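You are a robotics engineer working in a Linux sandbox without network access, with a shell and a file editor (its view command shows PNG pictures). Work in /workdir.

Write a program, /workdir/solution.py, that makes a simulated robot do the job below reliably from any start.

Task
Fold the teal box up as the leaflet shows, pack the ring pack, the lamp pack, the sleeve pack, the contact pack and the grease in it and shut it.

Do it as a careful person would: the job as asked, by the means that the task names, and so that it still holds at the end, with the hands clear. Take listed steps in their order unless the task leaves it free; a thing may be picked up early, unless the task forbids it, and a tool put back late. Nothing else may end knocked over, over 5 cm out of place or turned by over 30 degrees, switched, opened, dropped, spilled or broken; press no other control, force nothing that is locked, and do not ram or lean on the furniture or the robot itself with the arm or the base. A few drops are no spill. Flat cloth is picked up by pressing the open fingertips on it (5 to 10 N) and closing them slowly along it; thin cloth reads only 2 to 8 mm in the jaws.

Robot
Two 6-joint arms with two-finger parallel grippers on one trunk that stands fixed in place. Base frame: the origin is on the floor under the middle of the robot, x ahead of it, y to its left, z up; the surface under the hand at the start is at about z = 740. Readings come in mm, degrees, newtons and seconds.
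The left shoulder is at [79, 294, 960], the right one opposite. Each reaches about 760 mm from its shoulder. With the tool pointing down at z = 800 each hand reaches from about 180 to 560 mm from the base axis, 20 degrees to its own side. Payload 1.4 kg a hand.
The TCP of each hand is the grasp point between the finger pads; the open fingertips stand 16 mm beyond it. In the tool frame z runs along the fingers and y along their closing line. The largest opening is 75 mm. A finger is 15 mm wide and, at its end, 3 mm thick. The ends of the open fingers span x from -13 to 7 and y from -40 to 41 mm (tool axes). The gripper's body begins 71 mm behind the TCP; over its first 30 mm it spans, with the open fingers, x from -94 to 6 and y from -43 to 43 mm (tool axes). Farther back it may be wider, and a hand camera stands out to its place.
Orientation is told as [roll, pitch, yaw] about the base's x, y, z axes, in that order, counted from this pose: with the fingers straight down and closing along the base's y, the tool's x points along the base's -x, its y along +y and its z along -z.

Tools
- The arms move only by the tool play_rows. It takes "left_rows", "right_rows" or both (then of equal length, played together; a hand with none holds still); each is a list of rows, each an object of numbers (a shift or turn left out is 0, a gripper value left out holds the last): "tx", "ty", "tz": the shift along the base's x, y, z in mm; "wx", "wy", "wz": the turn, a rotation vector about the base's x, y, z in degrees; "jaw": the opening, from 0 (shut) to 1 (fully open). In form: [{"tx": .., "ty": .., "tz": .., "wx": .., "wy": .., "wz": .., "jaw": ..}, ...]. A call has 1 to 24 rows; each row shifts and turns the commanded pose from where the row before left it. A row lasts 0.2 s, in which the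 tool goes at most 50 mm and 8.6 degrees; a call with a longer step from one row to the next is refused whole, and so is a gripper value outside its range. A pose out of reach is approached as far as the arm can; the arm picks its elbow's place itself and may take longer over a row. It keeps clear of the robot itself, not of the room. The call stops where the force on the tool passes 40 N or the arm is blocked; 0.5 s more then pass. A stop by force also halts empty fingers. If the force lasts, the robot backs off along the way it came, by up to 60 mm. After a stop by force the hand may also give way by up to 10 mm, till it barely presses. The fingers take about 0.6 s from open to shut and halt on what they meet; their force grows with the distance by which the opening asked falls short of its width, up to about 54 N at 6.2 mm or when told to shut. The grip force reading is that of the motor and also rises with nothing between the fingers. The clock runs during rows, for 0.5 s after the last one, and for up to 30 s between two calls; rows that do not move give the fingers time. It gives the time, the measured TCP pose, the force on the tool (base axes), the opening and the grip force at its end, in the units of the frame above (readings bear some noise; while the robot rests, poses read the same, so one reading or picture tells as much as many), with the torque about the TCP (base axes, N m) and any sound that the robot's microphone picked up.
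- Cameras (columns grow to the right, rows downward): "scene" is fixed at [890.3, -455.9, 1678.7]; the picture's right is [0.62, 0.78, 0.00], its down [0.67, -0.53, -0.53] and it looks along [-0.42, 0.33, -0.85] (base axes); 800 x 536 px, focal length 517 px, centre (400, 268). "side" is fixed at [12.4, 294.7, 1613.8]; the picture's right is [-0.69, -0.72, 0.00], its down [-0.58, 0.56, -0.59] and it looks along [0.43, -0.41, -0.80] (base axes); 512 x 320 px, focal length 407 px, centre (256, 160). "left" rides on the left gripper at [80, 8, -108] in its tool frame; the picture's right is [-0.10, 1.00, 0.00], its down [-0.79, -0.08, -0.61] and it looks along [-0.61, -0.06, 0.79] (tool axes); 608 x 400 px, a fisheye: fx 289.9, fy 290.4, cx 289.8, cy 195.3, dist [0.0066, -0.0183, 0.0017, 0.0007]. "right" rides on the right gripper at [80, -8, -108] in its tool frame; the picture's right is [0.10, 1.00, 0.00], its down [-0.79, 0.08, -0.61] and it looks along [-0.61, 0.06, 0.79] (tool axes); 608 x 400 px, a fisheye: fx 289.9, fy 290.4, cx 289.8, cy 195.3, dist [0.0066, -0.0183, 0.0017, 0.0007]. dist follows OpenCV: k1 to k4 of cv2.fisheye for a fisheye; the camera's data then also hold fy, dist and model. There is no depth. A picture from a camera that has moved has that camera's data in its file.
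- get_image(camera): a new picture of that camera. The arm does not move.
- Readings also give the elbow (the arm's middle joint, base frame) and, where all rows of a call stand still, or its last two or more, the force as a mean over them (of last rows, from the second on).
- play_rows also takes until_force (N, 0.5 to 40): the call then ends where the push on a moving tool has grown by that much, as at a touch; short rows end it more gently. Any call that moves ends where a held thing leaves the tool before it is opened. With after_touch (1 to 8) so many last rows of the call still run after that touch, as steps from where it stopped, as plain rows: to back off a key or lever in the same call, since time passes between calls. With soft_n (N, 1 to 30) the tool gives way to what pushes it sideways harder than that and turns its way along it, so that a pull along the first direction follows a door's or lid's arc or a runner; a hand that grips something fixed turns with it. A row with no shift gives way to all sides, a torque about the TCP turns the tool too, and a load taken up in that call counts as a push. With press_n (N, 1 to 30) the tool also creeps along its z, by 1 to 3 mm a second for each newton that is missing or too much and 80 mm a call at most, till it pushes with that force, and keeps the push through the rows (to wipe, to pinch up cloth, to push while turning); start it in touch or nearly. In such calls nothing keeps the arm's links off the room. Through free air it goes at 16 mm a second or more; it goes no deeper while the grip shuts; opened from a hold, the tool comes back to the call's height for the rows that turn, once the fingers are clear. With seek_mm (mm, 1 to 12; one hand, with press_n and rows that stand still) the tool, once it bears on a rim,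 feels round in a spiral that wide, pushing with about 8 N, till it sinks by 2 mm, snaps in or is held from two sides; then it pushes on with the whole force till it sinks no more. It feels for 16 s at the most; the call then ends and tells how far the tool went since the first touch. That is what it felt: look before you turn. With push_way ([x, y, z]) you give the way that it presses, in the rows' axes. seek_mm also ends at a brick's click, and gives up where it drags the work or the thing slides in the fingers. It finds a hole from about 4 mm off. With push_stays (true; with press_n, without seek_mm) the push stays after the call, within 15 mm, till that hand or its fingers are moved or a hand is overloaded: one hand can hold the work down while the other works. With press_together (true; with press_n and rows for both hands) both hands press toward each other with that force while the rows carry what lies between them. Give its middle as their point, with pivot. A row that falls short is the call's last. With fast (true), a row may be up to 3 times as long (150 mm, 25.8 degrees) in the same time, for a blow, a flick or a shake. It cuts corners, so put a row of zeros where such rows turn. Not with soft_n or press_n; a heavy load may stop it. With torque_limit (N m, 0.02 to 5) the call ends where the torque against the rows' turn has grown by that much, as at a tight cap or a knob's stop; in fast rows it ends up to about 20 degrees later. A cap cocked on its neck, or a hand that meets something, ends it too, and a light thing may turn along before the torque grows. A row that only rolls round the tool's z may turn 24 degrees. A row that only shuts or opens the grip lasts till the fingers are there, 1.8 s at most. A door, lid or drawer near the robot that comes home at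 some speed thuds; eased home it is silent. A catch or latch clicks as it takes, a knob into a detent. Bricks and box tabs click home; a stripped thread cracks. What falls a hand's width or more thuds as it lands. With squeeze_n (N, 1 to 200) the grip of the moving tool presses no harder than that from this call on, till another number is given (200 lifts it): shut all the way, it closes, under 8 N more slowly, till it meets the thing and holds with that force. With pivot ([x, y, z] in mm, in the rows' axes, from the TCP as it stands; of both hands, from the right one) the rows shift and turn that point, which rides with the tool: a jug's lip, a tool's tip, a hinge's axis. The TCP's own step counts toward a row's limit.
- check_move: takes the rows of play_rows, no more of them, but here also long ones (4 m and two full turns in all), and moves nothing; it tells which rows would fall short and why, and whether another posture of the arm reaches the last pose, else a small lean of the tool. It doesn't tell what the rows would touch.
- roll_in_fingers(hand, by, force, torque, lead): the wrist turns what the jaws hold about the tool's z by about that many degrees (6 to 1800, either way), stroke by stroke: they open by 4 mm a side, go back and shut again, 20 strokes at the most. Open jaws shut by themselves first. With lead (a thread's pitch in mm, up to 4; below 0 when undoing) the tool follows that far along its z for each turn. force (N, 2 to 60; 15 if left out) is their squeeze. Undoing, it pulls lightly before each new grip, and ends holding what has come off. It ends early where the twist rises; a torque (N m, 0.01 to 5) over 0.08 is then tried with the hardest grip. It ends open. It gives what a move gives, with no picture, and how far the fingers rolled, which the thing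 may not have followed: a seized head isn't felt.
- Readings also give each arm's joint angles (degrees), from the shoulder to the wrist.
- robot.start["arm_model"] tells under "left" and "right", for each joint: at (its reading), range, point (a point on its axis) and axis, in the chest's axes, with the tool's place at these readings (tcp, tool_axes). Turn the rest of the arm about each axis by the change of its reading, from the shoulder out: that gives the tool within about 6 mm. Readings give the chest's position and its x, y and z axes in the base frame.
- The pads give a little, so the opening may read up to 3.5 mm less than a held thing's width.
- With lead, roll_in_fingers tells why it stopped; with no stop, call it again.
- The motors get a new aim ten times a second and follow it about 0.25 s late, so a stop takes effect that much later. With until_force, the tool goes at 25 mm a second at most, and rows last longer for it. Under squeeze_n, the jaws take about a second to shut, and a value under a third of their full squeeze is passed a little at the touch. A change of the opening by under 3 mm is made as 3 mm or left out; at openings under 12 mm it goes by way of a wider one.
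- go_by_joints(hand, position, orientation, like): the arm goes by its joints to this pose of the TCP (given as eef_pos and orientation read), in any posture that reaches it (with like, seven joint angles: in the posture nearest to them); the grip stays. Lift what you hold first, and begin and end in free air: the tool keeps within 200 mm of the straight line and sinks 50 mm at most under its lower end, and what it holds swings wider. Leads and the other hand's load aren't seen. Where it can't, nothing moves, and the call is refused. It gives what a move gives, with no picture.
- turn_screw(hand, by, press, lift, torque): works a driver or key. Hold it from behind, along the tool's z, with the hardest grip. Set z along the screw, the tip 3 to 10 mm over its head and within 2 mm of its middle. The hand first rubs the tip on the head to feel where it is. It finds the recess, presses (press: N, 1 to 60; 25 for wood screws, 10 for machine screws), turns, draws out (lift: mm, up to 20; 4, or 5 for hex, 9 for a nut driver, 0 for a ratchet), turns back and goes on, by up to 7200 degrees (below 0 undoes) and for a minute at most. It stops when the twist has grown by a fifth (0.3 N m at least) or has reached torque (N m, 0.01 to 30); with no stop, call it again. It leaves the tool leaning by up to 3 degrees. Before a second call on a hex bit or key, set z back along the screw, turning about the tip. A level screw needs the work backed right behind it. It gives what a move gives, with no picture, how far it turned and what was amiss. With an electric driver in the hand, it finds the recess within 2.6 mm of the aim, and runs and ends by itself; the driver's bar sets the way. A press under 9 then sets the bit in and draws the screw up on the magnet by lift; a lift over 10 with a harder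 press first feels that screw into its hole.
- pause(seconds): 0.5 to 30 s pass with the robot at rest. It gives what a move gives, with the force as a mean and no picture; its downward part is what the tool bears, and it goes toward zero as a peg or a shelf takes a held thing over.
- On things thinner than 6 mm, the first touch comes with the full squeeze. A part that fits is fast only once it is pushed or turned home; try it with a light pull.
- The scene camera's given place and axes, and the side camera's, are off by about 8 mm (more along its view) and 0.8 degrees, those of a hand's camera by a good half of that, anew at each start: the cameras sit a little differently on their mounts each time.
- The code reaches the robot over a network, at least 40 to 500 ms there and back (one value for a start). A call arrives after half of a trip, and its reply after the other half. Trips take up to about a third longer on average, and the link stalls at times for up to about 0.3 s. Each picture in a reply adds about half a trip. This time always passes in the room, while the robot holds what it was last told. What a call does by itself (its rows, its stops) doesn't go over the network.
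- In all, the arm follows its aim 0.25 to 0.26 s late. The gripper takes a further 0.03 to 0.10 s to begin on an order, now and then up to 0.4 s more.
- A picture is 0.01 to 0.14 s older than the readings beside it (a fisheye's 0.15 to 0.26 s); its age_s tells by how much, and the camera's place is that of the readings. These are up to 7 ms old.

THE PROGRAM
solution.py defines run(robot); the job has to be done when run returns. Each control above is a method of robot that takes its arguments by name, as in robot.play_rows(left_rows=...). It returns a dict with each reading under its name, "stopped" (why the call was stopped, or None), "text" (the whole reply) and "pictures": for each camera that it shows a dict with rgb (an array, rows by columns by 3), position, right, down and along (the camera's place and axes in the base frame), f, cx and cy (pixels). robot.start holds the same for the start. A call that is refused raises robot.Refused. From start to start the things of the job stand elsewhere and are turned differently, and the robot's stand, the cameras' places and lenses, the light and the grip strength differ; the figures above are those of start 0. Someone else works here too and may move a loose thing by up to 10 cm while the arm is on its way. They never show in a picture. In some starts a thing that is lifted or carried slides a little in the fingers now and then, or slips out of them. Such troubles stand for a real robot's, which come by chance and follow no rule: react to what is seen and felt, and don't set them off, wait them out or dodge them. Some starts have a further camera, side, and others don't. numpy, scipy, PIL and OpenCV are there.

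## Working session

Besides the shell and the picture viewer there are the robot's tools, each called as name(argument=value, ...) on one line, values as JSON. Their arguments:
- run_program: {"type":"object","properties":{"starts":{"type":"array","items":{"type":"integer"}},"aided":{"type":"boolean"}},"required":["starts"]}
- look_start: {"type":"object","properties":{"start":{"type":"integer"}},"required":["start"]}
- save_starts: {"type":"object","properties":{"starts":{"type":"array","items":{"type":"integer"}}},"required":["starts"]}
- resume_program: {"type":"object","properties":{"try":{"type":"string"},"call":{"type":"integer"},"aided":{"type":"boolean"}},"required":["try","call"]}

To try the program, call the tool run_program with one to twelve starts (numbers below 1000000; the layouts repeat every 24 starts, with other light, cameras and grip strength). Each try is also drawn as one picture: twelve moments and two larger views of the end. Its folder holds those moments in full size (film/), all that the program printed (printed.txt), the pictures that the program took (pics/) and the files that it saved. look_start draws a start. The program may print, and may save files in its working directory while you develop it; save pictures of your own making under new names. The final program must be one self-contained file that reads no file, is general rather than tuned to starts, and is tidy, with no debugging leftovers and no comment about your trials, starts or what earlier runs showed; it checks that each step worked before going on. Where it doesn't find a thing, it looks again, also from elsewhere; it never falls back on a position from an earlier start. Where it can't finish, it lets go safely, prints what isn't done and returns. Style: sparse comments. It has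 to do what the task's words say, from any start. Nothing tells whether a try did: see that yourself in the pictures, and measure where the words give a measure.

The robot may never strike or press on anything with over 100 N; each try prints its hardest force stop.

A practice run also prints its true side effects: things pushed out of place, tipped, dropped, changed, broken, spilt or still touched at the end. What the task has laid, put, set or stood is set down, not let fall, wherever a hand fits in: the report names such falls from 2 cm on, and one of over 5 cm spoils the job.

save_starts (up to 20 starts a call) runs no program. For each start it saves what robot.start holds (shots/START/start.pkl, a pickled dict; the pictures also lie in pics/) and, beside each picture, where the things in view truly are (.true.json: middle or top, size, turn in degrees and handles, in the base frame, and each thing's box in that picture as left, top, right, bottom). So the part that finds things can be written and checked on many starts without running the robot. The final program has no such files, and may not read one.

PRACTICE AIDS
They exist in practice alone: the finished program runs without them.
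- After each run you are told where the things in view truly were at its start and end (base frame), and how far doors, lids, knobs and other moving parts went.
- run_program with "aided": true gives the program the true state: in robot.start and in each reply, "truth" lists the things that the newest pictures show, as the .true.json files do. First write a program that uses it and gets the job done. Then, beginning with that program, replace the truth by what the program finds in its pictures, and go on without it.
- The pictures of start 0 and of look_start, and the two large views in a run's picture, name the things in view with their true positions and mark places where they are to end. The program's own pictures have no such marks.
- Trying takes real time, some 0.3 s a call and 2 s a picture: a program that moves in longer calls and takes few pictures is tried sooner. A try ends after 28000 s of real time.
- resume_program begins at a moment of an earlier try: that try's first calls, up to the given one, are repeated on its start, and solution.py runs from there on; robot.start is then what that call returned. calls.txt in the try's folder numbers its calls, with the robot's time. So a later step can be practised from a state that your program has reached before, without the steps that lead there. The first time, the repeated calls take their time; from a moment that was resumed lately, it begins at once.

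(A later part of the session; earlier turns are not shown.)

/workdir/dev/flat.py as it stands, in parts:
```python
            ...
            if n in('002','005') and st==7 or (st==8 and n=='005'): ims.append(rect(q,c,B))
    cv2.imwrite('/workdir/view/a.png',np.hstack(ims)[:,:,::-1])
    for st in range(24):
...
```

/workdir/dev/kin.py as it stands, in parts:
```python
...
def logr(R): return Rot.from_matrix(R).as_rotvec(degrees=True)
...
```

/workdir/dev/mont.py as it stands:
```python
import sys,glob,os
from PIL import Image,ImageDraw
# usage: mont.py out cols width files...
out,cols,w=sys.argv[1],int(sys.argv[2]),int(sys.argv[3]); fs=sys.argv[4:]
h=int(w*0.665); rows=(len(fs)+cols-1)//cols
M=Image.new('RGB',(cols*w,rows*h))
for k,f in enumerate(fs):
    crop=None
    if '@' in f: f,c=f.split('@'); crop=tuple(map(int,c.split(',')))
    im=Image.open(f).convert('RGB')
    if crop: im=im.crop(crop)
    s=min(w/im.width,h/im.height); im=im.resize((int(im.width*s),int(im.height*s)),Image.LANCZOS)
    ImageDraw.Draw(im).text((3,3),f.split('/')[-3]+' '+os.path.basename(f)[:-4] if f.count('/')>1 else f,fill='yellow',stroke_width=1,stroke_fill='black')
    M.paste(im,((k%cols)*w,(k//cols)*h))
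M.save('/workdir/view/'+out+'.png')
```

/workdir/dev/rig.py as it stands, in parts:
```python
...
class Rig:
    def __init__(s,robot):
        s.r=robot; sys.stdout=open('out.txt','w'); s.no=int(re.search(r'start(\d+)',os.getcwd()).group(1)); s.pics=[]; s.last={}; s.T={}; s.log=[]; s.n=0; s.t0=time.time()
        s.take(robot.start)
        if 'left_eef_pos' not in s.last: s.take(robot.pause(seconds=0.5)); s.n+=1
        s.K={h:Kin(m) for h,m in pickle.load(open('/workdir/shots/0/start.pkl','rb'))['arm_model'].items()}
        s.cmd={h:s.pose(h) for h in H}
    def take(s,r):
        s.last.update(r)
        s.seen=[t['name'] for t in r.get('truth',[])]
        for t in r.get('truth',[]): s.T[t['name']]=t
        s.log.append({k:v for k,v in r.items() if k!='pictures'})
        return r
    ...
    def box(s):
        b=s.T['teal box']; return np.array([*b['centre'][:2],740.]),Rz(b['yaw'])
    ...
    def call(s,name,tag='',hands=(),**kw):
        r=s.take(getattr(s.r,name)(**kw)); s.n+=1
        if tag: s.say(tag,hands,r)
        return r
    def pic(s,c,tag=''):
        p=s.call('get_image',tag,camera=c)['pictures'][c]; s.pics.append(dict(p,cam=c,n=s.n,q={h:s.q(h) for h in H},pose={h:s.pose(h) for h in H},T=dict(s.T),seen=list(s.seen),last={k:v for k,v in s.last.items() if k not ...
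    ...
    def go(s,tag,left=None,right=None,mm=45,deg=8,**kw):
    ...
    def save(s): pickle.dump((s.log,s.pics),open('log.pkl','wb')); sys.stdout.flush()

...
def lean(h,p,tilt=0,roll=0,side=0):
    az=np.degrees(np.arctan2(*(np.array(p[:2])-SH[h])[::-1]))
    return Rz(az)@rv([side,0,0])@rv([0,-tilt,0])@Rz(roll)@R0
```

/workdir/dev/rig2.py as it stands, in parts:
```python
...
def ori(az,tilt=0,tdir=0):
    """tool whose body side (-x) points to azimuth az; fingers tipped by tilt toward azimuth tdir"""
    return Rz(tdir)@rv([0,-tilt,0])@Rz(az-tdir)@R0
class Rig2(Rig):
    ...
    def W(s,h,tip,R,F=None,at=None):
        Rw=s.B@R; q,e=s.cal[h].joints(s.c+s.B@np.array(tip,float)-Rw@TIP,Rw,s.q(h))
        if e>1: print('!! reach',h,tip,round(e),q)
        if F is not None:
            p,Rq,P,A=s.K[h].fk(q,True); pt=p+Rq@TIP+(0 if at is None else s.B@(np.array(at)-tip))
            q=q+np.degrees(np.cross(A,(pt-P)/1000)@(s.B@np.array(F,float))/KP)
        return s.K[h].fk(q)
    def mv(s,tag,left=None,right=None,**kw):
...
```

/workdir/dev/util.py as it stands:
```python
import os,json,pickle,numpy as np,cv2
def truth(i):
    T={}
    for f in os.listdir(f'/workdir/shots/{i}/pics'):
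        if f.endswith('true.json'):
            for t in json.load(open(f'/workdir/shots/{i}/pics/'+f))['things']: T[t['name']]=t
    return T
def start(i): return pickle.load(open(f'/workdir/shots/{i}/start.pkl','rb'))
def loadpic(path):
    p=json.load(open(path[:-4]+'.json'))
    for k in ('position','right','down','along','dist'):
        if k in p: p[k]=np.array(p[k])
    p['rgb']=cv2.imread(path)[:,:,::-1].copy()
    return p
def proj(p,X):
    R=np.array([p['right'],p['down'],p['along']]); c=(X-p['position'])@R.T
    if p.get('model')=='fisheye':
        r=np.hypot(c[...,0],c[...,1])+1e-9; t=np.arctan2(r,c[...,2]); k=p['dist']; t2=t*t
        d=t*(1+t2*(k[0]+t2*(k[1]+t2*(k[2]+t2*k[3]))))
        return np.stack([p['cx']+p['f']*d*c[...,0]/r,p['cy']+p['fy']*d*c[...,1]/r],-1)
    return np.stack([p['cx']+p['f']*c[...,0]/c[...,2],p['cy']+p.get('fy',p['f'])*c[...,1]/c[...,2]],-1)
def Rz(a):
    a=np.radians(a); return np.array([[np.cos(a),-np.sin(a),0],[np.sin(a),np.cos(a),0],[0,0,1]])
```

run_program(starts=[80], aided=true)

```text
start 80: the program ran to its end; ended at 100 s after 37 calls; force stops 0; side effects: none; picture: runs/013_start80/film.png
truly, at the start (base frame, mm): teal box middle [505.0, 21.0, 741.0], turned 161.0 degrees; ring pack middle [612.0, 309.0, 750.0], turned -54.0 degrees; teal box inside top [505.0, 19.0, 743.0], turned 161.0 degrees; lamp pack middle [536.0, 373.0, 751.0], turned -38.0 degrees; sleeve pack middle [393.0, 244.0, 750.0], turned -137.0 degrees; contact pack middle [462.0, 310.0, 749.0], turned 155.0 degrees; grease middle [301.0, 219.0, 750.0], turned -89.0 degrees; teal box right back ear middle [347.0, -43.0, 741.0], turned to 0.0 degrees (shut 90.0, open 0.0); teal box right side middle [384.0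, 63.0, 741.0], turned to 0.0 degrees (shut 90.0, open 0.0); teal box right lid wing middle [320.0, -152.0, 741.0], turned to 0.0 degrees (shut 90.0, open 0.0); teal box back wall middle [468.0, -86.0, 741.0], turned to -0.0 degrees (shut 90.0, open 0.0); teal box right front ear middle [422.0, 169.0, 741.0], turned to -0.0 degrees (shut 90.0, open 0.0); teal box lid middle [432.0, -188.0, 741.0], turned to 0.0 degrees (shut 90.0, open 0.0); green patch lead middle [287.0, 473.0, 743.0]; green patch plug middle [405.0, 439.0, 745.0], turned -78.0 degrees; teal box front wall middle [543.0, 128.0, 741.0], turned to -0.0 degrees (shut 90.0, open 0.0)
truly, at the end (base frame, mm): teal box middle [498.0, -1.0, 742.0], turned 161.0 degrees; ring pack middle [612.0, 309.0, 750.0], turned -54.0 degrees; teal box inside top [497.0, -3.0, 743.0], turned 161.0 degrees; lamp pack middle [536.0, 373.0, 751.0], turned -38.0 degrees; sleeve pack middle [393.0, 244.0, 750.0], turned -137.0 degrees; contact pack middle [462.0, 310.0, 749.0], turned 155.0 degrees; grease middle [301.0, 219.0, 750.0], turned -89.0 degrees; teal box lid flap middle [392.0, -301.0, 758.0], turned to 46.5 degrees (shut 90.0, open 0.0); teal box lid middle [424.0, -210.0, 742.0], turned to -0.0 degrees (shut 90.0, open 0.0); teal box left lid wing middle [534.0, -252.0, 742.0], turned to 0.1 degrees (shut 90.0, open 0.0); teal box right lid wing middle [312.0, -174.0, 742.0], turned to 0.0 degrees (shut 90.0, open 0.0); teal box back wall middle [460.0, -108.0, 742.0], turned to 0.0 degrees (shut 90.0, open 0.0); teal box left back ear middle [581.0, -150.0, 742.0], turned to 0.0 degrees (shut 90.0, open 0.0); teal box right back ear middle [339.0, -65.0, 742.0], turned to 0.0 degrees (shut 90.0, open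 0.0); teal box right front ear middle [414.0, 148.0, 742.0], turned to 0.0 degrees (shut 90.0, open 0.0); green patch lead middle [287.0, 473.0, 743.0]
truly, parts that move: teal box right back ear turns from 90 (shut) to 0 (open) degrees: 0 at the start, 0 to 0 on the way, 0 at the end; teal box right side turns from 90 (shut) to 0 (open) degrees: 0 at the start, 0 to 0 on the way, 0 at the end; teal box right lid wing turns from 90 (shut) to 0 (open) degrees: 0 at the start, 0 to 0 on the way, 0 at the end; teal box back wall turns from 90 (shut) to 0 (open) degrees: -0 at the start, -0 to 0.1 on the way, 0 at the end; teal box right front ear turns from 90 (shut) to 0 (open) degrees: -0 at the start, -0 to -0 on the way, 0 at the end; teal box lid turns from 90 (shut) to 0 (open) degrees: 0 at the start, -0.1 to 0 on the way, -0 at the end; teal box front wall turns from 90 (shut) to 0 (open) degrees: -0 at the start, -0 to -0 on the way, -0 at the end; teal box lid flap turns from 90 (shut) to 0 (open) degrees: 0 at the start, 0 to 93.1 on the way, 46.5 at the end
```

```bash
cd /workdir; tail -n 50 runs/013_start*/out.txt | cut -c1-260
```

```text
#3 close t=12   r[  3.3 330.4  -1.8] e[ 3.3  8.  -1.8] F[ 0  0 20] o50/13 y2 | [0 6 2] 0 t0 
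#4 roll8 t=13   r[  4.1 327.2   4. ] e[ 4.1  9.4 -1.5] F[ 0  3 20] o50/10 y-9 | [0 6 2] 0 t0 lid flap=14
#5 roll16 t=14   r[  3.8 325.3   7.2] e[ 3.8  8.5 -1.7] F[ 3  4 21] o49/8 y-17 | [0 6 2] 0 t0 lid flap=22
#7 up t=18   r[  1.9 331.6  69.2] e[ 1.9  2.1 -2.8] F[ 3  1 -2] o73/0 y-0 | [0 6 2] 0 t0 lid flap=5
#10 close t=28   r[  4.  329.6  -1.6] e[ 4.   7.2 -1.5] F[-1  0 20] o49/9 y2 | [-1  5  2] 0 t0 lid flap=5
#11 roll15 t=30   r[  4.1 324.    6.2] e[ 4.1  7.5 -2.1] F[ 0  2 18] o40/0 y-16 | [-1  4  2] 0 t0 lid flap=6
#12 roll30 t=32   r[  3.8 319.3  10.4] e[ 3.8  8.9 -1.6] F[ 3  4 20] o40/0 y-31 | [-1  4  2] 0 t0 lid flap=6
#13 roll45 t=33   r[  3.5 314.3  13.7] e[ 3.5  7.2 -2.4] F[ 2  6 20] o39/0 y-46 | [-1  4  2] 0 t0 lid flap=6
#15 up t=37   r[  0.6 330.2  69.7] e[ 0.6  0.7 -2.3] F[ 1  0 -3] o73/0 y-0 | [0 3 2] 0 t0 lid flap=6
#18 close t=48   r[  4.6 329.3  -1.8] e[ 4.6  7.  -1.7] F[ 0  1 20] o47/10 y2 | [0 5 2] 0 t0 lid flap=7
#19 roll20 t=50   r[  4.8 324.7   8.4] e[ 4.8  9.4 -1.7] F[ 0  3 20] o44/8 y-21 | [0 5 2] 0 t0 lid flap=33
#20 roll45 t=52   r[  4.5 317.4  14.8] e[ 4.5  8.8 -2.8] F[ 3  5 21] o41/9 y-46 | [0 5 2] 0 t0 lid flap=57
#22 up t=56   r[ -2.  329.8  72.1] e[-2.   0.3  0.1] F[ 0  0 -3] o73/0 y-1 | [0 5 2] 0 t0 lid flap=22
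#25 close t=66   r[  3.4 328.1  -1.8] e[ 3.4  7.3 -1.8] F[ 0  1 21] o44/8 y2 | [-1  5  2] -1 t0 lid flap=22
#26 roll20 t=68   r[  3.4 322.8   7.5] e[ 3.4  8.9 -2.1] F[ 1  3 20] o39/10 y-21 | [0 4 2] 0 t0 lid flap=48
#27 roll45 t=70   r[  3.4 315.   13.4] e[ 3.4  8.  -2.5] F[ 4  7 21] o38/3 y-46 | [0 4 2] 0 t0 lid flap=74
#29 up t=73   r[  1.4 331.7  68.3] e[ 1.4  2.2 -3.7] F[ 0  0 -2] o73/0 y-0 | [0 4 2] 0 t0 lid flap=33
#32 close t=81   r[  4.  322.   -1.4] e[ 4.   3.3 -1.6] F[-1 -1 19] o34/5 y3 | [-1  5  2] -1 t0 lid flap=45
#33 roll20 t=83   r[  4.6 315.5   6.1] e[ 4.6  6.6 -1.7] F[ 1  4 19] o33/0 y-20 | [-1  5  2] -1 t0 lid flap=70
#34 roll45 t=85   r[  4.2 308.8  11. ] e[ 4.2  4.3 -2.5] F[ 2  5 20] o32/0 y-45 | [-1  5  2] -1 t0 lid flap=93
#36 up t=89   r[  0.1 331.5  70.5] e[ 0.1  2.  -1.5] F[ 3  1 -2] o73/0 y-0 | [0 4 2] 0 t0 lid flap=46
#37 pause t=100   | [0 4 2] 0 t0 lid flap=46
```

```bash
cd /workdir
cat > dev/top.py <<'E'
from util import *; import sys
ims=[]
for st in map(int,sys.argv[1:]):
    s=start(st); S=0.5
    GX,GY=np.meshgrid(np.arange(1100,0,-1/S),np.arange(600,-800,-1/S),indexing='ij')
    X=np.stack([GX,GY,np.full_like(GX,741)],-1); p=s['pictures']['scene']; uv=proj(p,X).astype(np.float32)
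    im=cv2.remap(p['rgb'],uv[...,0],uv[...,1],cv2.INTER_LINEAR)
    px=lambda x,y:(int((600-y)*S),int((1100-x)*S))
    for y in (300,-300):
        cv2.circle(im,px(60,y),int(490*S),(255,255,0),1); cv2.circle(im,px(60,y),4,(255,0,0),-1)
    for x in range(0,1100,100):
        for y in range(-800,700,100): cv2.circle(im,px(x,y),1,(255,0,0),-1)
    cv2.putText(im,str(st),(5,20),0,.7,(255,255,0),2); ims.append(im)
cv2.imwrite('/workdir/view/a.png',np.vstack([np.hstack(ims[i:i+2]) for i in range(0,len(ims),2)])[:,:,::-1])
E
cd dev; python top.py 0 3 8 14
```

```text
(no output)
```

View /workdir/view/a.png

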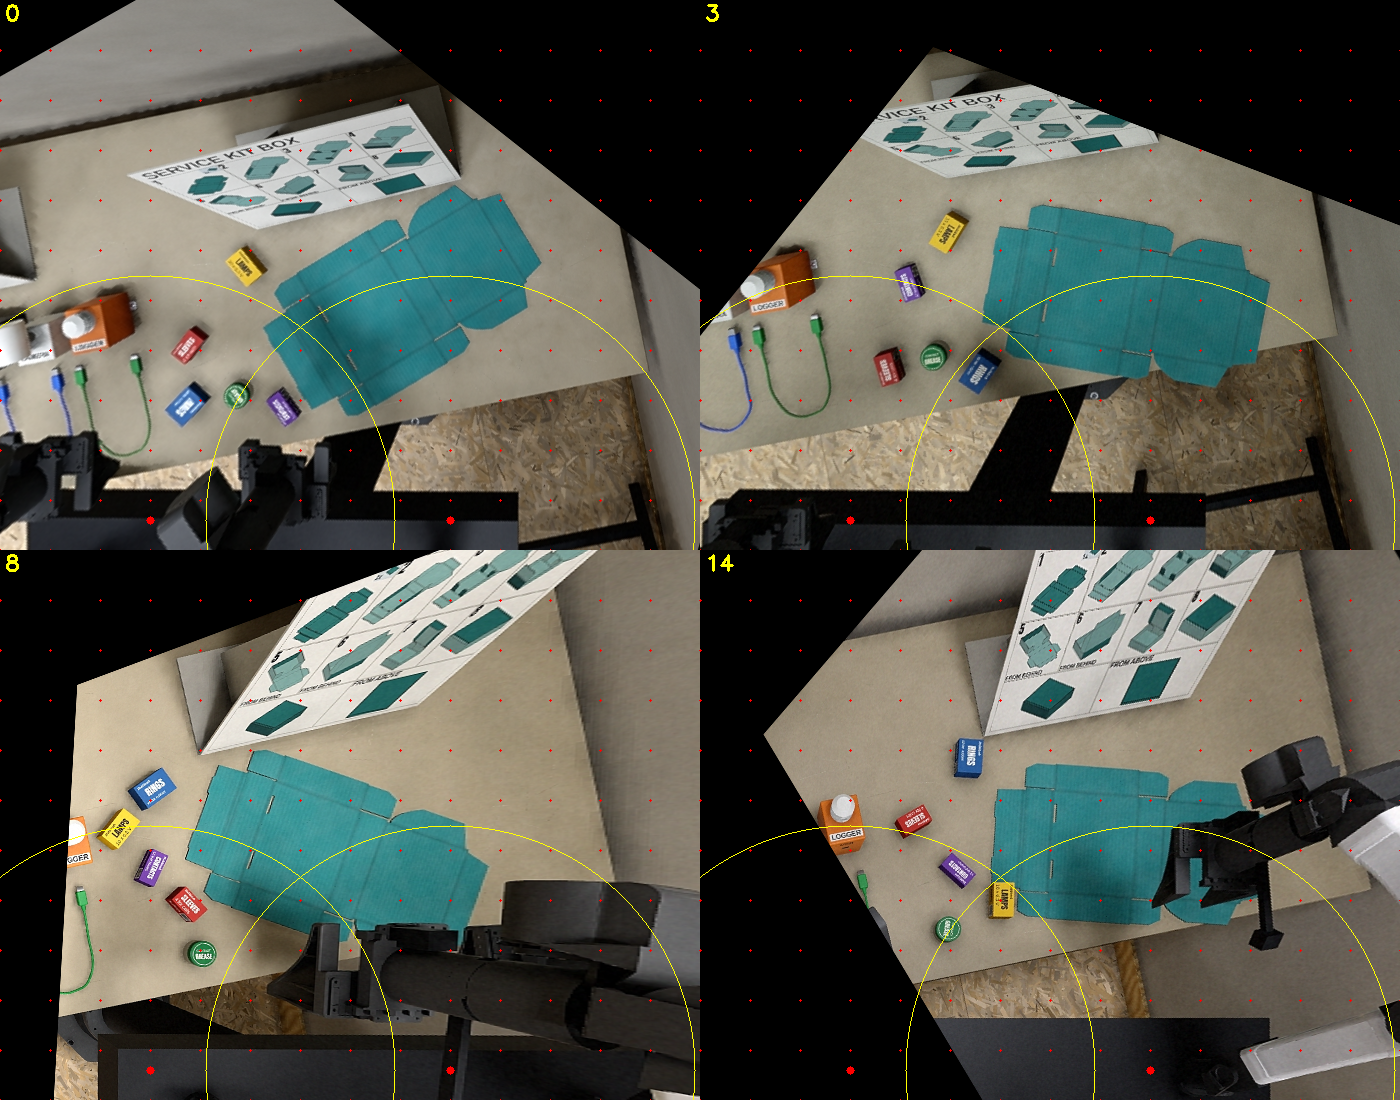

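```bash
cd /workdir; cat > solution.py <<'E'
import sys; sys.path.insert(0,'/workdir/dev')
from rig2 import *
def U(az): return np.array([np.cos(np.radians(az)),np.sin(np.radians(az)),0])
Z=np.array([0,0,1.])
def run(robot):
    g=Rig2(robot); name='teal box lid flap'
    try:
        R=ori(200,30,270); g.mv('',right=[((-30,380,70),R,0)])
        RL=ori(150,30,140); g.mv('',left=[((55,160,60),RL,0)]); g.mv('hold',left=[((55,160,8),),((55,160,2),RL,0,-18*Z)],mm=15); g.c,g.B=g.box()
        P=np.array([-30,303,1.5]); u=U(90)
        def arc(a,r,t=0): a=np.radians(a); return P+u*(r*np.cos(a)+t*np.sin(a))+Z*(r*np.sin(a)-t*np.cos(a))
        def n(a): a=np.radians(a); return -u*np.sin(a)+Z*np.cos(a)
        for a,wait in ((120,0),(120,0),(120,15),(140,0),(160,0),(178,0)):
            now=g.T[name]['now']; g.c,g.B=g.box()
            g.mv('',right=[(arc(now-25,38,4),R,0)],mm=25)
            g.mv(f'fold{a}',right=[(arc(b,38,4),R,0,n(b)*np.clip((b-now)/8,0,6)) for b in np.arange(a,now-20,-10)[::-1]],mm=15)
            if wait: g.call('pause','wait',seconds=wait)
            if a==178: g.pic('right'); g.pic('scene')
            g.mv('back',right=[(arc(b,38,4),R,0) for b in np.arange(a,a*.55-30,-15)]+[(None,)]*3,mm=20)
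        g.call('pause','pause',seconds=10)
    finally: g.save()
E
```

```text
(no output)
```

resume_program(try="013_start80", call=36, aided=true)

```text
start 80: the program ran to its end; ended at 166 s after 25 calls; force stops 0; side effects: kitbox lid is still touched; picture: runs/014_start80/film.png
truly, at the start (base frame, mm): teal box middle [505.0, 21.0, 741.0], turned 161.0 degrees; ring pack middle [612.0, 309.0, 750.0], turned -54.0 degrees; teal box inside top [505.0, 19.0, 743.0], turned 161.0 degrees; lamp pack middle [536.0, 373.0, 751.0], turned -38.0 degrees; sleeve pack middle [393.0, 244.0, 750.0], turned -137.0 degrees; contact pack middle [462.0, 310.0, 749.0], turned 155.0 degrees; grease middle [301.0, 219.0, 750.0], turned -89.0 degrees; teal box right back ear middle [347.0, -43.0, 741.0], turned to 0.0 degrees (shut 90.0, open 0.0); teal box right side middle [384.0, 63.0, 741.0], turned to 0.0 degrees (shut 90.0, open 0.0); teal box right lid wing middle [320.0, -152.0, 741.0], turned to 0.0 degrees (shut 90.0, open 0.0); teal box back wall middle [468.0, -86.0, 741.0], turned to -0.0 degrees (shut 90.0, open 0.0); teal box right front ear middle [422.0, 169.0, 741.0], turned to -0.0 degrees (shut 90.0, open 0.0); teal box lid middle [432.0, -188.0, 741.0], turned to 0.0 degrees (shut 90.0, open 0.0); green patch lead middle [287.0, 473.0, 743.0]; green patch plug middle [405.0, 439.0, 745.0], turned -78.0 degrees; teal box front wall middle [543.0, 128.0, 741.0], turned to -0.0 degrees (shut 90.0, open 0.0)
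truly, at the end (base frame, mm): teal box middle [497.0, 0.0, 742.0], turned 161.0 degrees; ring pack middle [612.0, 309.0, 750.0], turned -54.0 degrees; teal box inside top [496.0, -2.0, 743.0], turned 161.0 degrees; lamp pack middle [536.0, 373.0, 751.0], turned -38.0 degrees; sleeve pack middle [393.0, 244.0, 750.0], turned -137.0 degrees; contact pack middle [462.0, 310.0, 749.0], turned 155.0 degrees; grease middle [301.0, 219.0, 750.0], turned -89.0 degrees; teal box lid flap middle [393.0, -302.0, 756.0], turned to 41.7 degrees (shut 90.0, open 0.0); teal box right back ear middle [339.0, -65.0, 742.0], turned to 0.0 degrees (shut 90.0, open 0.0); teal box back wall middle [460.0, -107.0, 741.0], turned to -0.0 degrees (shut 90.0, open 0.0); teal box right lid wing middle [313.0, -174.0, 742.0], turned to 0.2 degrees (shut 90.0, open 0.0); teal box lid middle [425.0, -209.0, 741.0], turned to 0.1 degrees (shut 90.0, open 0.0); teal box left lid wing middle [535.0, -251.0, 742.0], turned to 0.1 degrees (shut 90.0, open 0.0); teal box right side middle [376.0, 42.0, 742.0], turned to 0.0 degrees (shut 90.0, open 0.0); teal box left back ear middle [581.0, -148.0, 742.0], turned to 0.0 degrees (shut 90.0, open 0.0); teal box left side middle [618.0, -42.0, 742.0], turned to 0.0 degrees (shut 90.0, open 0.0)
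truly, parts that move: teal box right back ear turns from 90 (shut) to 0 (open) degrees: 0 at the start, 0 to 0 on the way, 0 at the end; teal box right side turns from 90 (shut) to 0 (open) degrees: 0 at the start, 0 to 0 on the way, 0 at the end; teal box right lid wing turns from 90 (shut) to 0 (open) degrees: 0 at the start, 0 to 0.2 on the way, 0.2 at the end; teal box back wall turns from 90 (shut) to 0 (open) degrees: -0 at the start, -0 to 0.1 on the way, -0 at the end; teal box right front ear turns from 90 (shut) to 0 (open) degrees: -0 at the start, -0 to -0 on the way, 0 at the end; teal box lid turns from 90 (shut) to 0 (open) degrees: 0 at the start, -0.1 to 0.1 on the way, 0.1 at the end; teal box front wall turns from 90 (shut) to 0 (open) degrees: -0 at the start, -0 to -0 on the way, -0 at the end; teal box lid flap turns from 90 (shut) to 0 (open) degrees: 0 at the start, 0 to 123 on the way, 41.7 at the end
```

```bash
cd /workdir; ls -d runs/014*; tail -n 50 runs/014*/out.txt | cut -c1-260
```

```text
runs/014_start80
#3 hold t=97   l[ 63.1 150.6  -0.8] e[ 8.1 -9.4 -2.8] F[ 3 -2 19] o0/38 y-4 | [0 0 2] 0 t0 lid flap=46
#5 fold120 t=101   r[-28.3 281.6  38.1] e[ 1.7 -5.9  1.7] F[1 4 1] o0/38 y30 | [ 1 -1  2] 0 t0 lid flap=121
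#6 back t=104   r[-32.7 331.4  29.1] e[-2.7 -1.3  3.5] F[0 0 1] o0/38 y28 | [ 1 -1  2] 0 t0 lid flap=62
#8 fold120 t=107   r[-28.9 277.7  39.6] e[ 1.1 -9.8  3.1] F[3 3 2] o0/38 y30 | [0 0 2] 0 t0 lid flap=123
#9 back t=110   r[-30.  331.   35.7] e[ 0.  -1.7 10.1] F[0 1 3] o0/37 y29 | [0 0 2] 0 t0 lid flap=53
#11 fold120 t=113   r[-27.9 269.8  41. ] e[  2.1 -17.7   4.6] F[2 1 1] o0/38 y31 | [0 0 2] 0 t0 lid flap=65
#12 wait t=129   | [0 0 2] 0 t0 lid flap=65
#13 back t=132   r[-33.5 328.7  30.7] e[-3.5 -4.   5.1] F[ 0 -1  1] o0/38 y29 | [0 0 2] 0 t0 lid flap=43
#15 fold140 t=136   r[-27.  267.6  28.3] e[ 3.  -8.9 -0.7] F[ 1  0 -1] o0/38 y30 | [0 0 2] 0 t0 lid flap=45
#16 back t=139   r[-33.5 330.   32.2] e[-3.5 -0.5  4.2] F[1 0 1] o0/38 y28 | [0 0 2] 0 t0 lid flap=43
#18 fold160 t=144   r[-24.7 269.4  10.6] e[ 5.3  0.7 -7.7] F[0 0 0] o0/38 y28 | [0 0 2] 0 t0 lid flap=43
#19 back t=146   r[-31.  318.6  36.4] e[-1.  -1.1  0.6] F[0 0 0] o0/38 y28 | [0 0 2] 0 t0 lid flap=43
#21 fold178 t=152   r[-24.  270.5   3.3] e[ 6.   5.4 -3.5] F[0 0 4] o0/38 y27 | [0 0 2] 0 t0 lid flap=42
#24 back t=155   r[-30.7 317.4  37.7] e[-0.7 -0.5  1. ] F[ 1 -1  0] o0/38 y28 | [0 0 2] 0 t0 lid flap=42
#25 pause t=166   | [0 0 2] 0 t0 lid flap=42
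```

```bash
cd /workdir; sed -i 's/,38,4)/,29,4)/g; s/(b-now)\/8,0,6)/(b-now)\/10,0,5)/; s/((55,160,8),)/((55,160,8),),((55,160,-3),)/' solution.py
```

```text
(no output)
```

resume_program(try="013_start80", call=36, aided=true)

```text
start 80: the program ran to its end; ended at 164 s after 25 calls; force stops 0; side effects: kitbox lid is still touched; picture: runs/015_start80/film.png
truly, at the start (base frame, mm): teal box middle [505.0, 21.0, 741.0], turned 161.0 degrees; ring pack middle [612.0, 309.0, 750.0], turned -54.0 degrees; teal box inside top [505.0, 19.0, 743.0], turned 161.0 degrees; lamp pack middle [536.0, 373.0, 751.0], turned -38.0 degrees; sleeve pack middle [393.0, 244.0, 750.0], turned -137.0 degrees; contact pack middle [462.0, 310.0, 749.0], turned 155.0 degrees; grease middle [301.0, 219.0, 750.0], turned -89.0 degrees; teal box right back ear middle [347.0, -43.0, 741.0], turned to 0.0 degrees (shut 90.0, open 0.0); teal box right side middle [384.0, 63.0, 741.0], turned to 0.0 degrees (shut 90.0, open 0.0); teal box right lid wing middle [320.0, -152.0, 741.0], turned to 0.0 degrees (shut 90.0, open 0.0); teal box back wall middle [468.0, -86.0, 741.0], turned to -0.0 degrees (shut 90.0, open 0.0); teal box right front ear middle [422.0, 169.0, 741.0], turned to -0.0 degrees (shut 90.0, open 0.0); teal box lid middle [432.0, -188.0, 741.0], turned to 0.0 degrees (shut 90.0, open 0.0); green patch lead middle [287.0, 473.0, 743.0]; green patch plug middle [405.0, 439.0, 745.0], turned -78.0 degrees; teal box front wall middle [543.0, 128.0, 741.0], turned to -0.0 degrees (shut 90.0, open 0.0)
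truly, at the end (base frame, mm): teal box middle [497.0, 0.0, 742.0], turned 161.0 degrees; ring pack middle [612.0, 309.0, 750.0], turned -54.0 degrees; teal box inside top [496.0, -1.0, 743.0], turned 161.0 degrees; lamp pack middle [536.0, 373.0, 751.0], turned -38.0 degrees; sleeve pack middle [393.0, 244.0, 750.0], turned -137.0 degrees; contact pack middle [462.0, 310.0, 749.0], turned 155.0 degrees; grease middle [301.0, 219.0, 750.0], turned -89.0 degrees; teal box lid flap middle [399.0, -286.0, 764.0], turned to 90.8 degrees (shut 90.0, open 0.0); teal box back wall middle [460.0, -107.0, 741.0], turned to -0.0 degrees (shut 90.0, open 0.0); teal box right back ear middle [339.0, -65.0, 742.0], turned to 0.0 degrees (shut 90.0, open 0.0); teal box lid middle [425.0, -209.0, 741.0], turned to 0.0 degrees (shut 90.0, open 0.0); teal box right lid wing middle [313.0, -174.0, 742.0], turned to 0.2 degrees (shut 90.0, open 0.0); teal box left lid wing middle [535.0, -250.0, 742.0], turned to 0.1 degrees (shut 90.0, open 0.0); teal box right side middle [375.0, 42.0, 742.0], turned to 0.0 degrees (shut 90.0, open 0.0); teal box left back ear middle [581.0, -148.0, 742.0], turned to 0.0 degrees (shut 90.0, open 0.0); teal box left side middle [618.0, -41.0, 742.0], turned to 0.0 degrees (shut 90.0, open 0.0)
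truly, parts that move: teal box right back ear turns from 90 (shut) to 0 (open) degrees: 0 at the start, 0 to 0 on the way, 0 at the end; teal box right side turns from 90 (shut) to 0 (open) degrees: 0 at the start, 0 to 0 on the way, 0 at the end; teal box right lid wing turns from 90 (shut) to 0 (open) degrees: 0 at the start, 0 to 0.2 on the way, 0.2 at the end; teal box back wall turns from 90 (shut) to 0 (open) degrees: -0 at the start, -0 to -0 on the way, -0 at the end; teal box right front ear turns from 90 (shut) to 0 (open) degrees: -0 at the start, -0 to -0 on the way, 0 at the end; teal box lid turns from 90 (shut) to 0 (open) degrees: 0 at the start, 0 to 0 on the way, 0 at the end; teal box front wall turns from 90 (shut) to 0 (open) degrees: -0 at the start, -0 to -0 on the way, -0 at the end; teal box lid flap turns from 90 (shut) to 0 (open) degrees: 46.5 at the start, 46.5 to 166.6 on the way, 90.8 at the end
```

```bash
cd /workdir; tail -n 50 runs/015*/out.txt | cut -c1-260; python dev/mont.py a 2 700 $(ls runs/015*/pics/*.png | tail -2)
```

```text
#3 hold t=97   l[ 57.2 154.5  -0.8] e[ 2.2 -5.5 -2.8] F[ 1 -2 18] o0/38 y-4 | [0 0 2] 0 t0 lid flap=46
#5 fold120 t=101   r[-35.5 295.1  26.9] e[-5.5  3.2 -1.7] F[0 5 1] o0/38 y27 | [ 1 -1  2] 0 t0 lid flap=108
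#6 back t=104   r[-34.  327.3  21.5] e[-4.   1.   2.4] F[1 0 1] o0/38 y27 | [ 1 -1  2] 0 t0 lid flap=61
#8 fold120 t=107   r[-31.8 292.8  26.8] e[-1.8  0.8 -1.8] F[-2  4  2] o0/38 y28 | [0 0 2] 0 t0 lid flap=114
#9 back t=110   r[-32.8 327.8  22.3] e[-2.8  1.4  3.1] F[1 1 0] o0/38 y28 | [0 0 2] 0 t0 lid flap=62
#11 fold120 t=113   r[-29.8 291.3  25.7] e[ 0.2 -0.6 -2.9] F[5 5 2] o0/38 y28 | [0 0 2] 0 t0 lid flap=118
#12 wait t=129   | [0 0 2] 0 t0 lid flap=118
#13 back t=132   r[-32.3 326.   22.2] e[-2.3 -0.3  3. ] F[-1  1  0] o0/38 y28 | [0 0 2] 0 t0 lid flap=70
#15 fold140 t=136   r[-28.8 284.6  22.8] e[ 1.2  1.2 -0.4] F[-4  2  2] o0/38 y28 | [0 0 2] 0 t0 lid flap=132
#16 back t=138   r[-33.6 325.4  24.7] e[-3.6  0.7  3.5] F[1 1 1] o0/38 y28 | [0 0 2] 0 t0 lid flap=73
#18 fold160 t=142   r[-29.3 278.6  16.7] e[0.7 1.5 1.5] F[-1  1  5] o0/38 y28 | [0 0 2] 0 t0 lid flap=148
#19 back t=145   r[-33.6 316.8  28.2] e[-3.6  0.1  0.8] F[-1 -1  0] o0/37 y28 | [0 0 2] 0 t0 lid flap=79
#21 fold178 t=150   r[-29.5 275.8   9.3] e[0.5 1.6 2.8] F[4 0 7] o0/38 y28 | [0 0 2] 0 t0 lid flap=165
#24 back t=153   r[-30.9 314.2  28.6] e[-0.9 -1.1  0.5] F[ 1  0 -1] o0/38 y28 | [0 0 2] 0 t0 lid flap=91
#25 pause t=164   | [0 0 2] 0 t0 lid flap=91
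```

View /workdir/view/a.png

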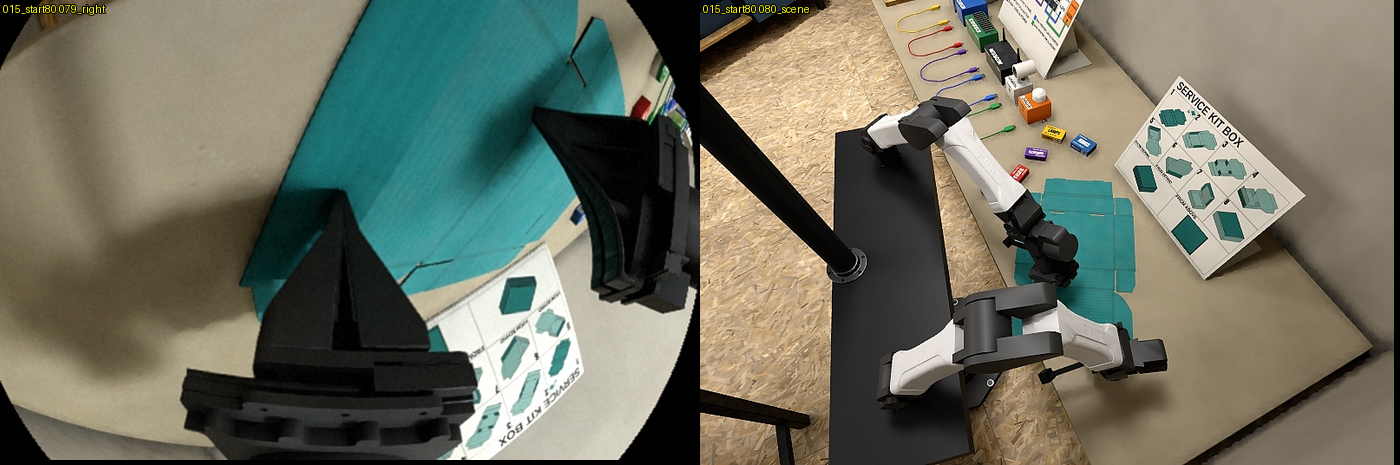

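```bash
cd /workdir
cat > solution.py <<'E'
import sys; sys.path.insert(0,'/workdir/dev')
from rig2 import *
def run(robot):
    g=Rig(robot); rng=np.random.default_rng(g.no); out=[]
    g.go('',left=[((300,330,930),lean('left',(300,330)))],right=[((300,-330,930),lean('right',(300,-330)))])
    while len(out)<220:
        c=np.array([rng.uniform(280,480),rng.uniform(-200,150),0]); W={}; ok=True; az=rng.uniform(20,160)
        for h,sg in (('left',1),('right',-1)):
            u=sg*np.array([np.cos(np.radians(az)),np.sin(np.radians(az)),0]); e=c+[0,0,760+rng.choice([0,rng.uniform(0,130)])]
            R=lean(h,e,rng.uniform(-5,42),rng.uniform(-110,110),rng.uniform(-25,25))
            pts=[e+u*d for d in np.linspace(170,0,18)]; p,R0_=g.cmd[h]; q=g.q(h); Q=[]
            for x in pts:
                q,err=g.K[h].ik(x,R,q); Q.append(q); ok&=err<.5 and (q>g.K[h].lim[:,0]+2).all() and (q<g.K[h].lim[:,1]-2).all()
            if not ok: break
            rows=[dict(zip(('tx','ty','tz','wx','wy','wz'),map(float,np.r_[pts[0]-p,logr(R@R0_.T)])))]+[dict(zip(('tx','ty','tz'),map(float,b-a))) for a,b in zip(pts,pts[1:])]
            W[h]=(rows,Q)
        if not ok: continue
        r=robot.check_move(left_rows=W['left'][0],right_rows=W['right'][0])
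        out.append((W['left'][1],W['right'][1],r['text']))
    pickle.dump(out,open('clash.pkl','wb'))
E
```

```text
(no output)
```

run_program(starts=[8], aided=true)

```text
start 8: the program ran to its end; ended at 56 s after 221 calls; force stops 0; side effects: none; picture: runs/016_start8/film.png
truly, at the start (base frame, mm): teal box middle [505.0, 21.0, 741.0], turned 161.0 degrees; ring pack middle [612.0, 309.0, 750.0], turned -54.0 degrees; teal box inside top [505.0, 19.0, 743.0], turned 161.0 degrees; lamp pack middle [536.0, 373.0, 751.0], turned -38.0 degrees; sleeve pack middle [393.0, 244.0, 750.0], turned -137.0 degrees; contact pack middle [462.0, 310.0, 749.0], turned 155.0 degrees; grease middle [301.0, 219.0, 750.0], turned -89.0 degrees; teal box right back ear middle [347.0, -43.0, 741.0], turned to 0.0 degrees (shut 90.0, open 0.0); teal box right side middle [384.0, 63.0, 741.0], turned to 0.0 degrees (shut 90.0, open 0.0); teal box right lid wing middle [320.0, -152.0, 741.0], turned to 0.0 degrees (shut 90.0, open 0.0); teal box right front ear middle [422.0, 169.0, 741.0], turned to -0.0 degrees (shut 90.0, open 0.0); teal box back wall middle [468.0, -86.0, 741.0], turned to -0.0 degrees (shut 90.0, open 0.0); green patch lead middle [287.0, 473.0, 743.0]; green patch plug middle [405.0, 439.0, 745.0], turned -78.0 degrees; teal box lid middle [432.0, -188.0, 741.0], turned to 0.0 degrees (shut 90.0, open 0.0); teal box front wall middle [543.0, 128.0, 741.0], turned to -0.0 degrees (shut 90.0, open 0.0)
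truly, at the end (base frame, mm): teal box middle [505.0, 21.0, 741.0], turned 161.0 degrees; ring pack middle [612.0, 309.0, 750.0], turned -54.0 degrees; teal box inside top [505.0, 19.0, 743.0], turned 161.0 degrees; lamp pack middle [536.0, 373.0, 751.0], turned -38.0 degrees; sleeve pack middle [393.0, 244.0, 750.0], turned -137.0 degrees; contact pack middle [462.0, 310.0, 749.0], turned 155.0 degrees; grease middle [301.0, 219.0, 750.0], turned -89.0 degrees; teal box lid flap middle [398.0, -286.0, 741.0], turned to 0.0 degrees (shut 90.0, open 0.0); green patch lead middle [287.0, 473.0, 743.0]; green patch plug middle [405.0, 439.0, 745.0], turned -78.0 degrees; teal box right lid wing middle [320.0, -152.0, 741.0], turned to 0.0 degrees (shut 90.0, open 0.0); teal box lid middle [432.0, -188.0, 741.0], turned to 0.0 degrees (shut 90.0, open 0.0); teal box right front ear middle [422.0, 169.0, 741.0], turned to -0.0 degrees (shut 90.0, open 0.0); green patch plug middle [382.0, 551.0, 745.0], turned -78.0 degrees; teal box left lid wing middle [542.0, -230.0, 741.0], turned to 0.0 degrees (shut 90.0, open 0.0); blue patch plug middle [374.0, 596.0, 746.0], turned -78.0 degrees
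truly, parts that move: teal box right back ear turns from 90 (shut) to 0 (open) degrees: 0 at the start, 0 to 0 on the way, 0 at the end; teal box right side turns from 90 (shut) to 0 (open) degrees: 0 at the start, 0 to 0 on the way, 0 at the end; teal box right lid wing turns from 90 (shut) to 0 (open) degrees: 0 at the start, 0 to 0 on the way, 0 at the end; teal box right front ear turns from 90 (shut) to 0 (open) degrees: -0 at the start, -0 to -0 on the way, -0 at the end; teal box back wall turns from 90 (shut) to 0 (open) degrees: -0 at the start, -0 to -0 on the way, -0 at the end; teal box lid turns from 90 (shut) to 0 (open) degrees: 0 at the start, 0 to 0 on the way, 0 at the end; teal box front wall turns from 90 (shut) to 0 (open) degrees: -0 at the start, -0 to -0 on the way, -0 at the end; teal box lid flap turns from 90 (shut) to 0 (open) degrees: 0 at the start, 0 to 0 on the way, 0 at the end
```

```bash
cd /workdir; python -c "
import pickle
o=pickle.load(open('runs/016_start8/clash.pkl','rb'))
for a in o[:4]: print(a[2][:700],'\n')
"
```

```text
right hand would fall short: row 1, 2, 3, 4, 5, 6, 7, 8, 9, 10, 11, 12, 13, 14, 15, 16, 17, 18 (row 1: the arm would meet the robot's body; short by 34.0 mm and 2.0 degrees; another posture of the arm reaches the last pose) 

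left hand would fall short: row 1, 2, 3, 4, 5, 6, 7, 8, 9, 10, 11, 12, 13, 14, 15, 16, 17, 18 (row 1: the arm would meet the robot's body; short by 73.0 mm and 9.0 degrees; another posture of the arm reaches the last pose) 

every row is in reach 

every row is in reach 
```

```bash
cd /workdir/dev; cat > clash.py <<'E'
import pickle,re,collections
from rig2 import *
K={h:Kin(m) for h,m in pickle.load(open('/workdir/shots/0/start.pkl','rb'))['arm_model'].items()}
o=pickle.load(open('../runs/016_start8/clash.pkl','rb'))
print(collections.Counter(tuple(re.findall(r'\(row \d+: (.*?); short',a[2])) for a in o))
for a in o:
    if 'other arm' in a[2]: print(a[2][:330].replace('\n',' | '))
E
python clash.py | head -8
```

```text
Counter({(): 78, ("the arm would meet the robot's body",): 59, ('the arm would meet the other arm', 'the arm would meet the other arm'): 59, ("the arm would meet the robot's body", 'the arm would meet the other arm'): 12, ('the arm would meet the other arm', "the arm would meet the robot's body"): 7, ("the arm would meet the robot's body", "the arm would meet the robot's body"): 4, ('the arm would meet the other arm',): 1})
left hand would fall short: row 11, 12, 13 (row 11: the arm would meet the other arm; short by 7.0 mm and 0.0 degrees; another posture of the arm reaches the last pose) | right hand would fall short: row 12, 13 (row 12: the arm would meet the other arm; short by 10.0 mm and 0.0 degrees; another posture of the arm reaches the last 
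left hand would fall short: row 16, 17 (row 16: the arm would meet the other arm; short by 9.0 mm and 0.0 degrees; another posture of the arm reaches the last pose) | right hand would fall short: row 15, 16 (row 15: the arm would meet the other arm; short by 9.0 mm and 0.0 degrees; another posture of the arm reaches the last pose)
left hand would fall short: row 1, 2, 3, 4, 5, 6, 7, 8, 9, 10, 11, 12, 13, 14, 15 (row 1: the arm would meet the robot's body; short by 21.0 mm and 1.0 degrees; another posture of the arm reaches the last pose) | right hand would fall short: row 14, 15 (row 14: the arm would meet the other arm; short by 4.0 mm and 0.0 degrees; ano
left hand would fall short: row 16, 17, 18 (row 16: the arm would meet the other arm; short by 5.0 mm and 0.0 degrees; another posture of the arm reaches the last pose) | right hand would fall short: row 17, 18 (row 17: the arm would meet the other arm; short by 10.0 mm and 0.0 degrees; another posture of the arm reaches the last 
left hand would fall short: row 1, 2, 3, 4, 5, 6, 7, 8, 9, 10, 11, 12, 13 (row 1: the arm would meet the robot's body; short by 34.0 mm and 4.0 degrees; another posture of the arm reaches the last pose) | right hand would fall short: row 12, 13 (row 12: the arm would meet the other arm; short by 10.0 mm and 0.0 degrees; another po
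left hand would fall short: row 16, 17, 18 (row 16: the arm would meet the other arm; short by 4.0 mm and 0.0 degrees; another posture of the arm reaches the last pose) | right hand would fall short: row 17, 18 (row 17: the arm would meet the other arm; short by 10.0 mm and 0.0 degrees; another posture of the arm reaches the last 
left hand would fall short: row 12, 13 (row 12: the arm would meet the other arm; short by 12.0 mm and 0.0 degrees; another posture of the arm reaches the last pose) | right hand would fall short: row 11, 12 (row 11: the arm would meet the other arm; short by 11.0 mm and 0.0 degrees; another posture of the arm reaches the last pos
```

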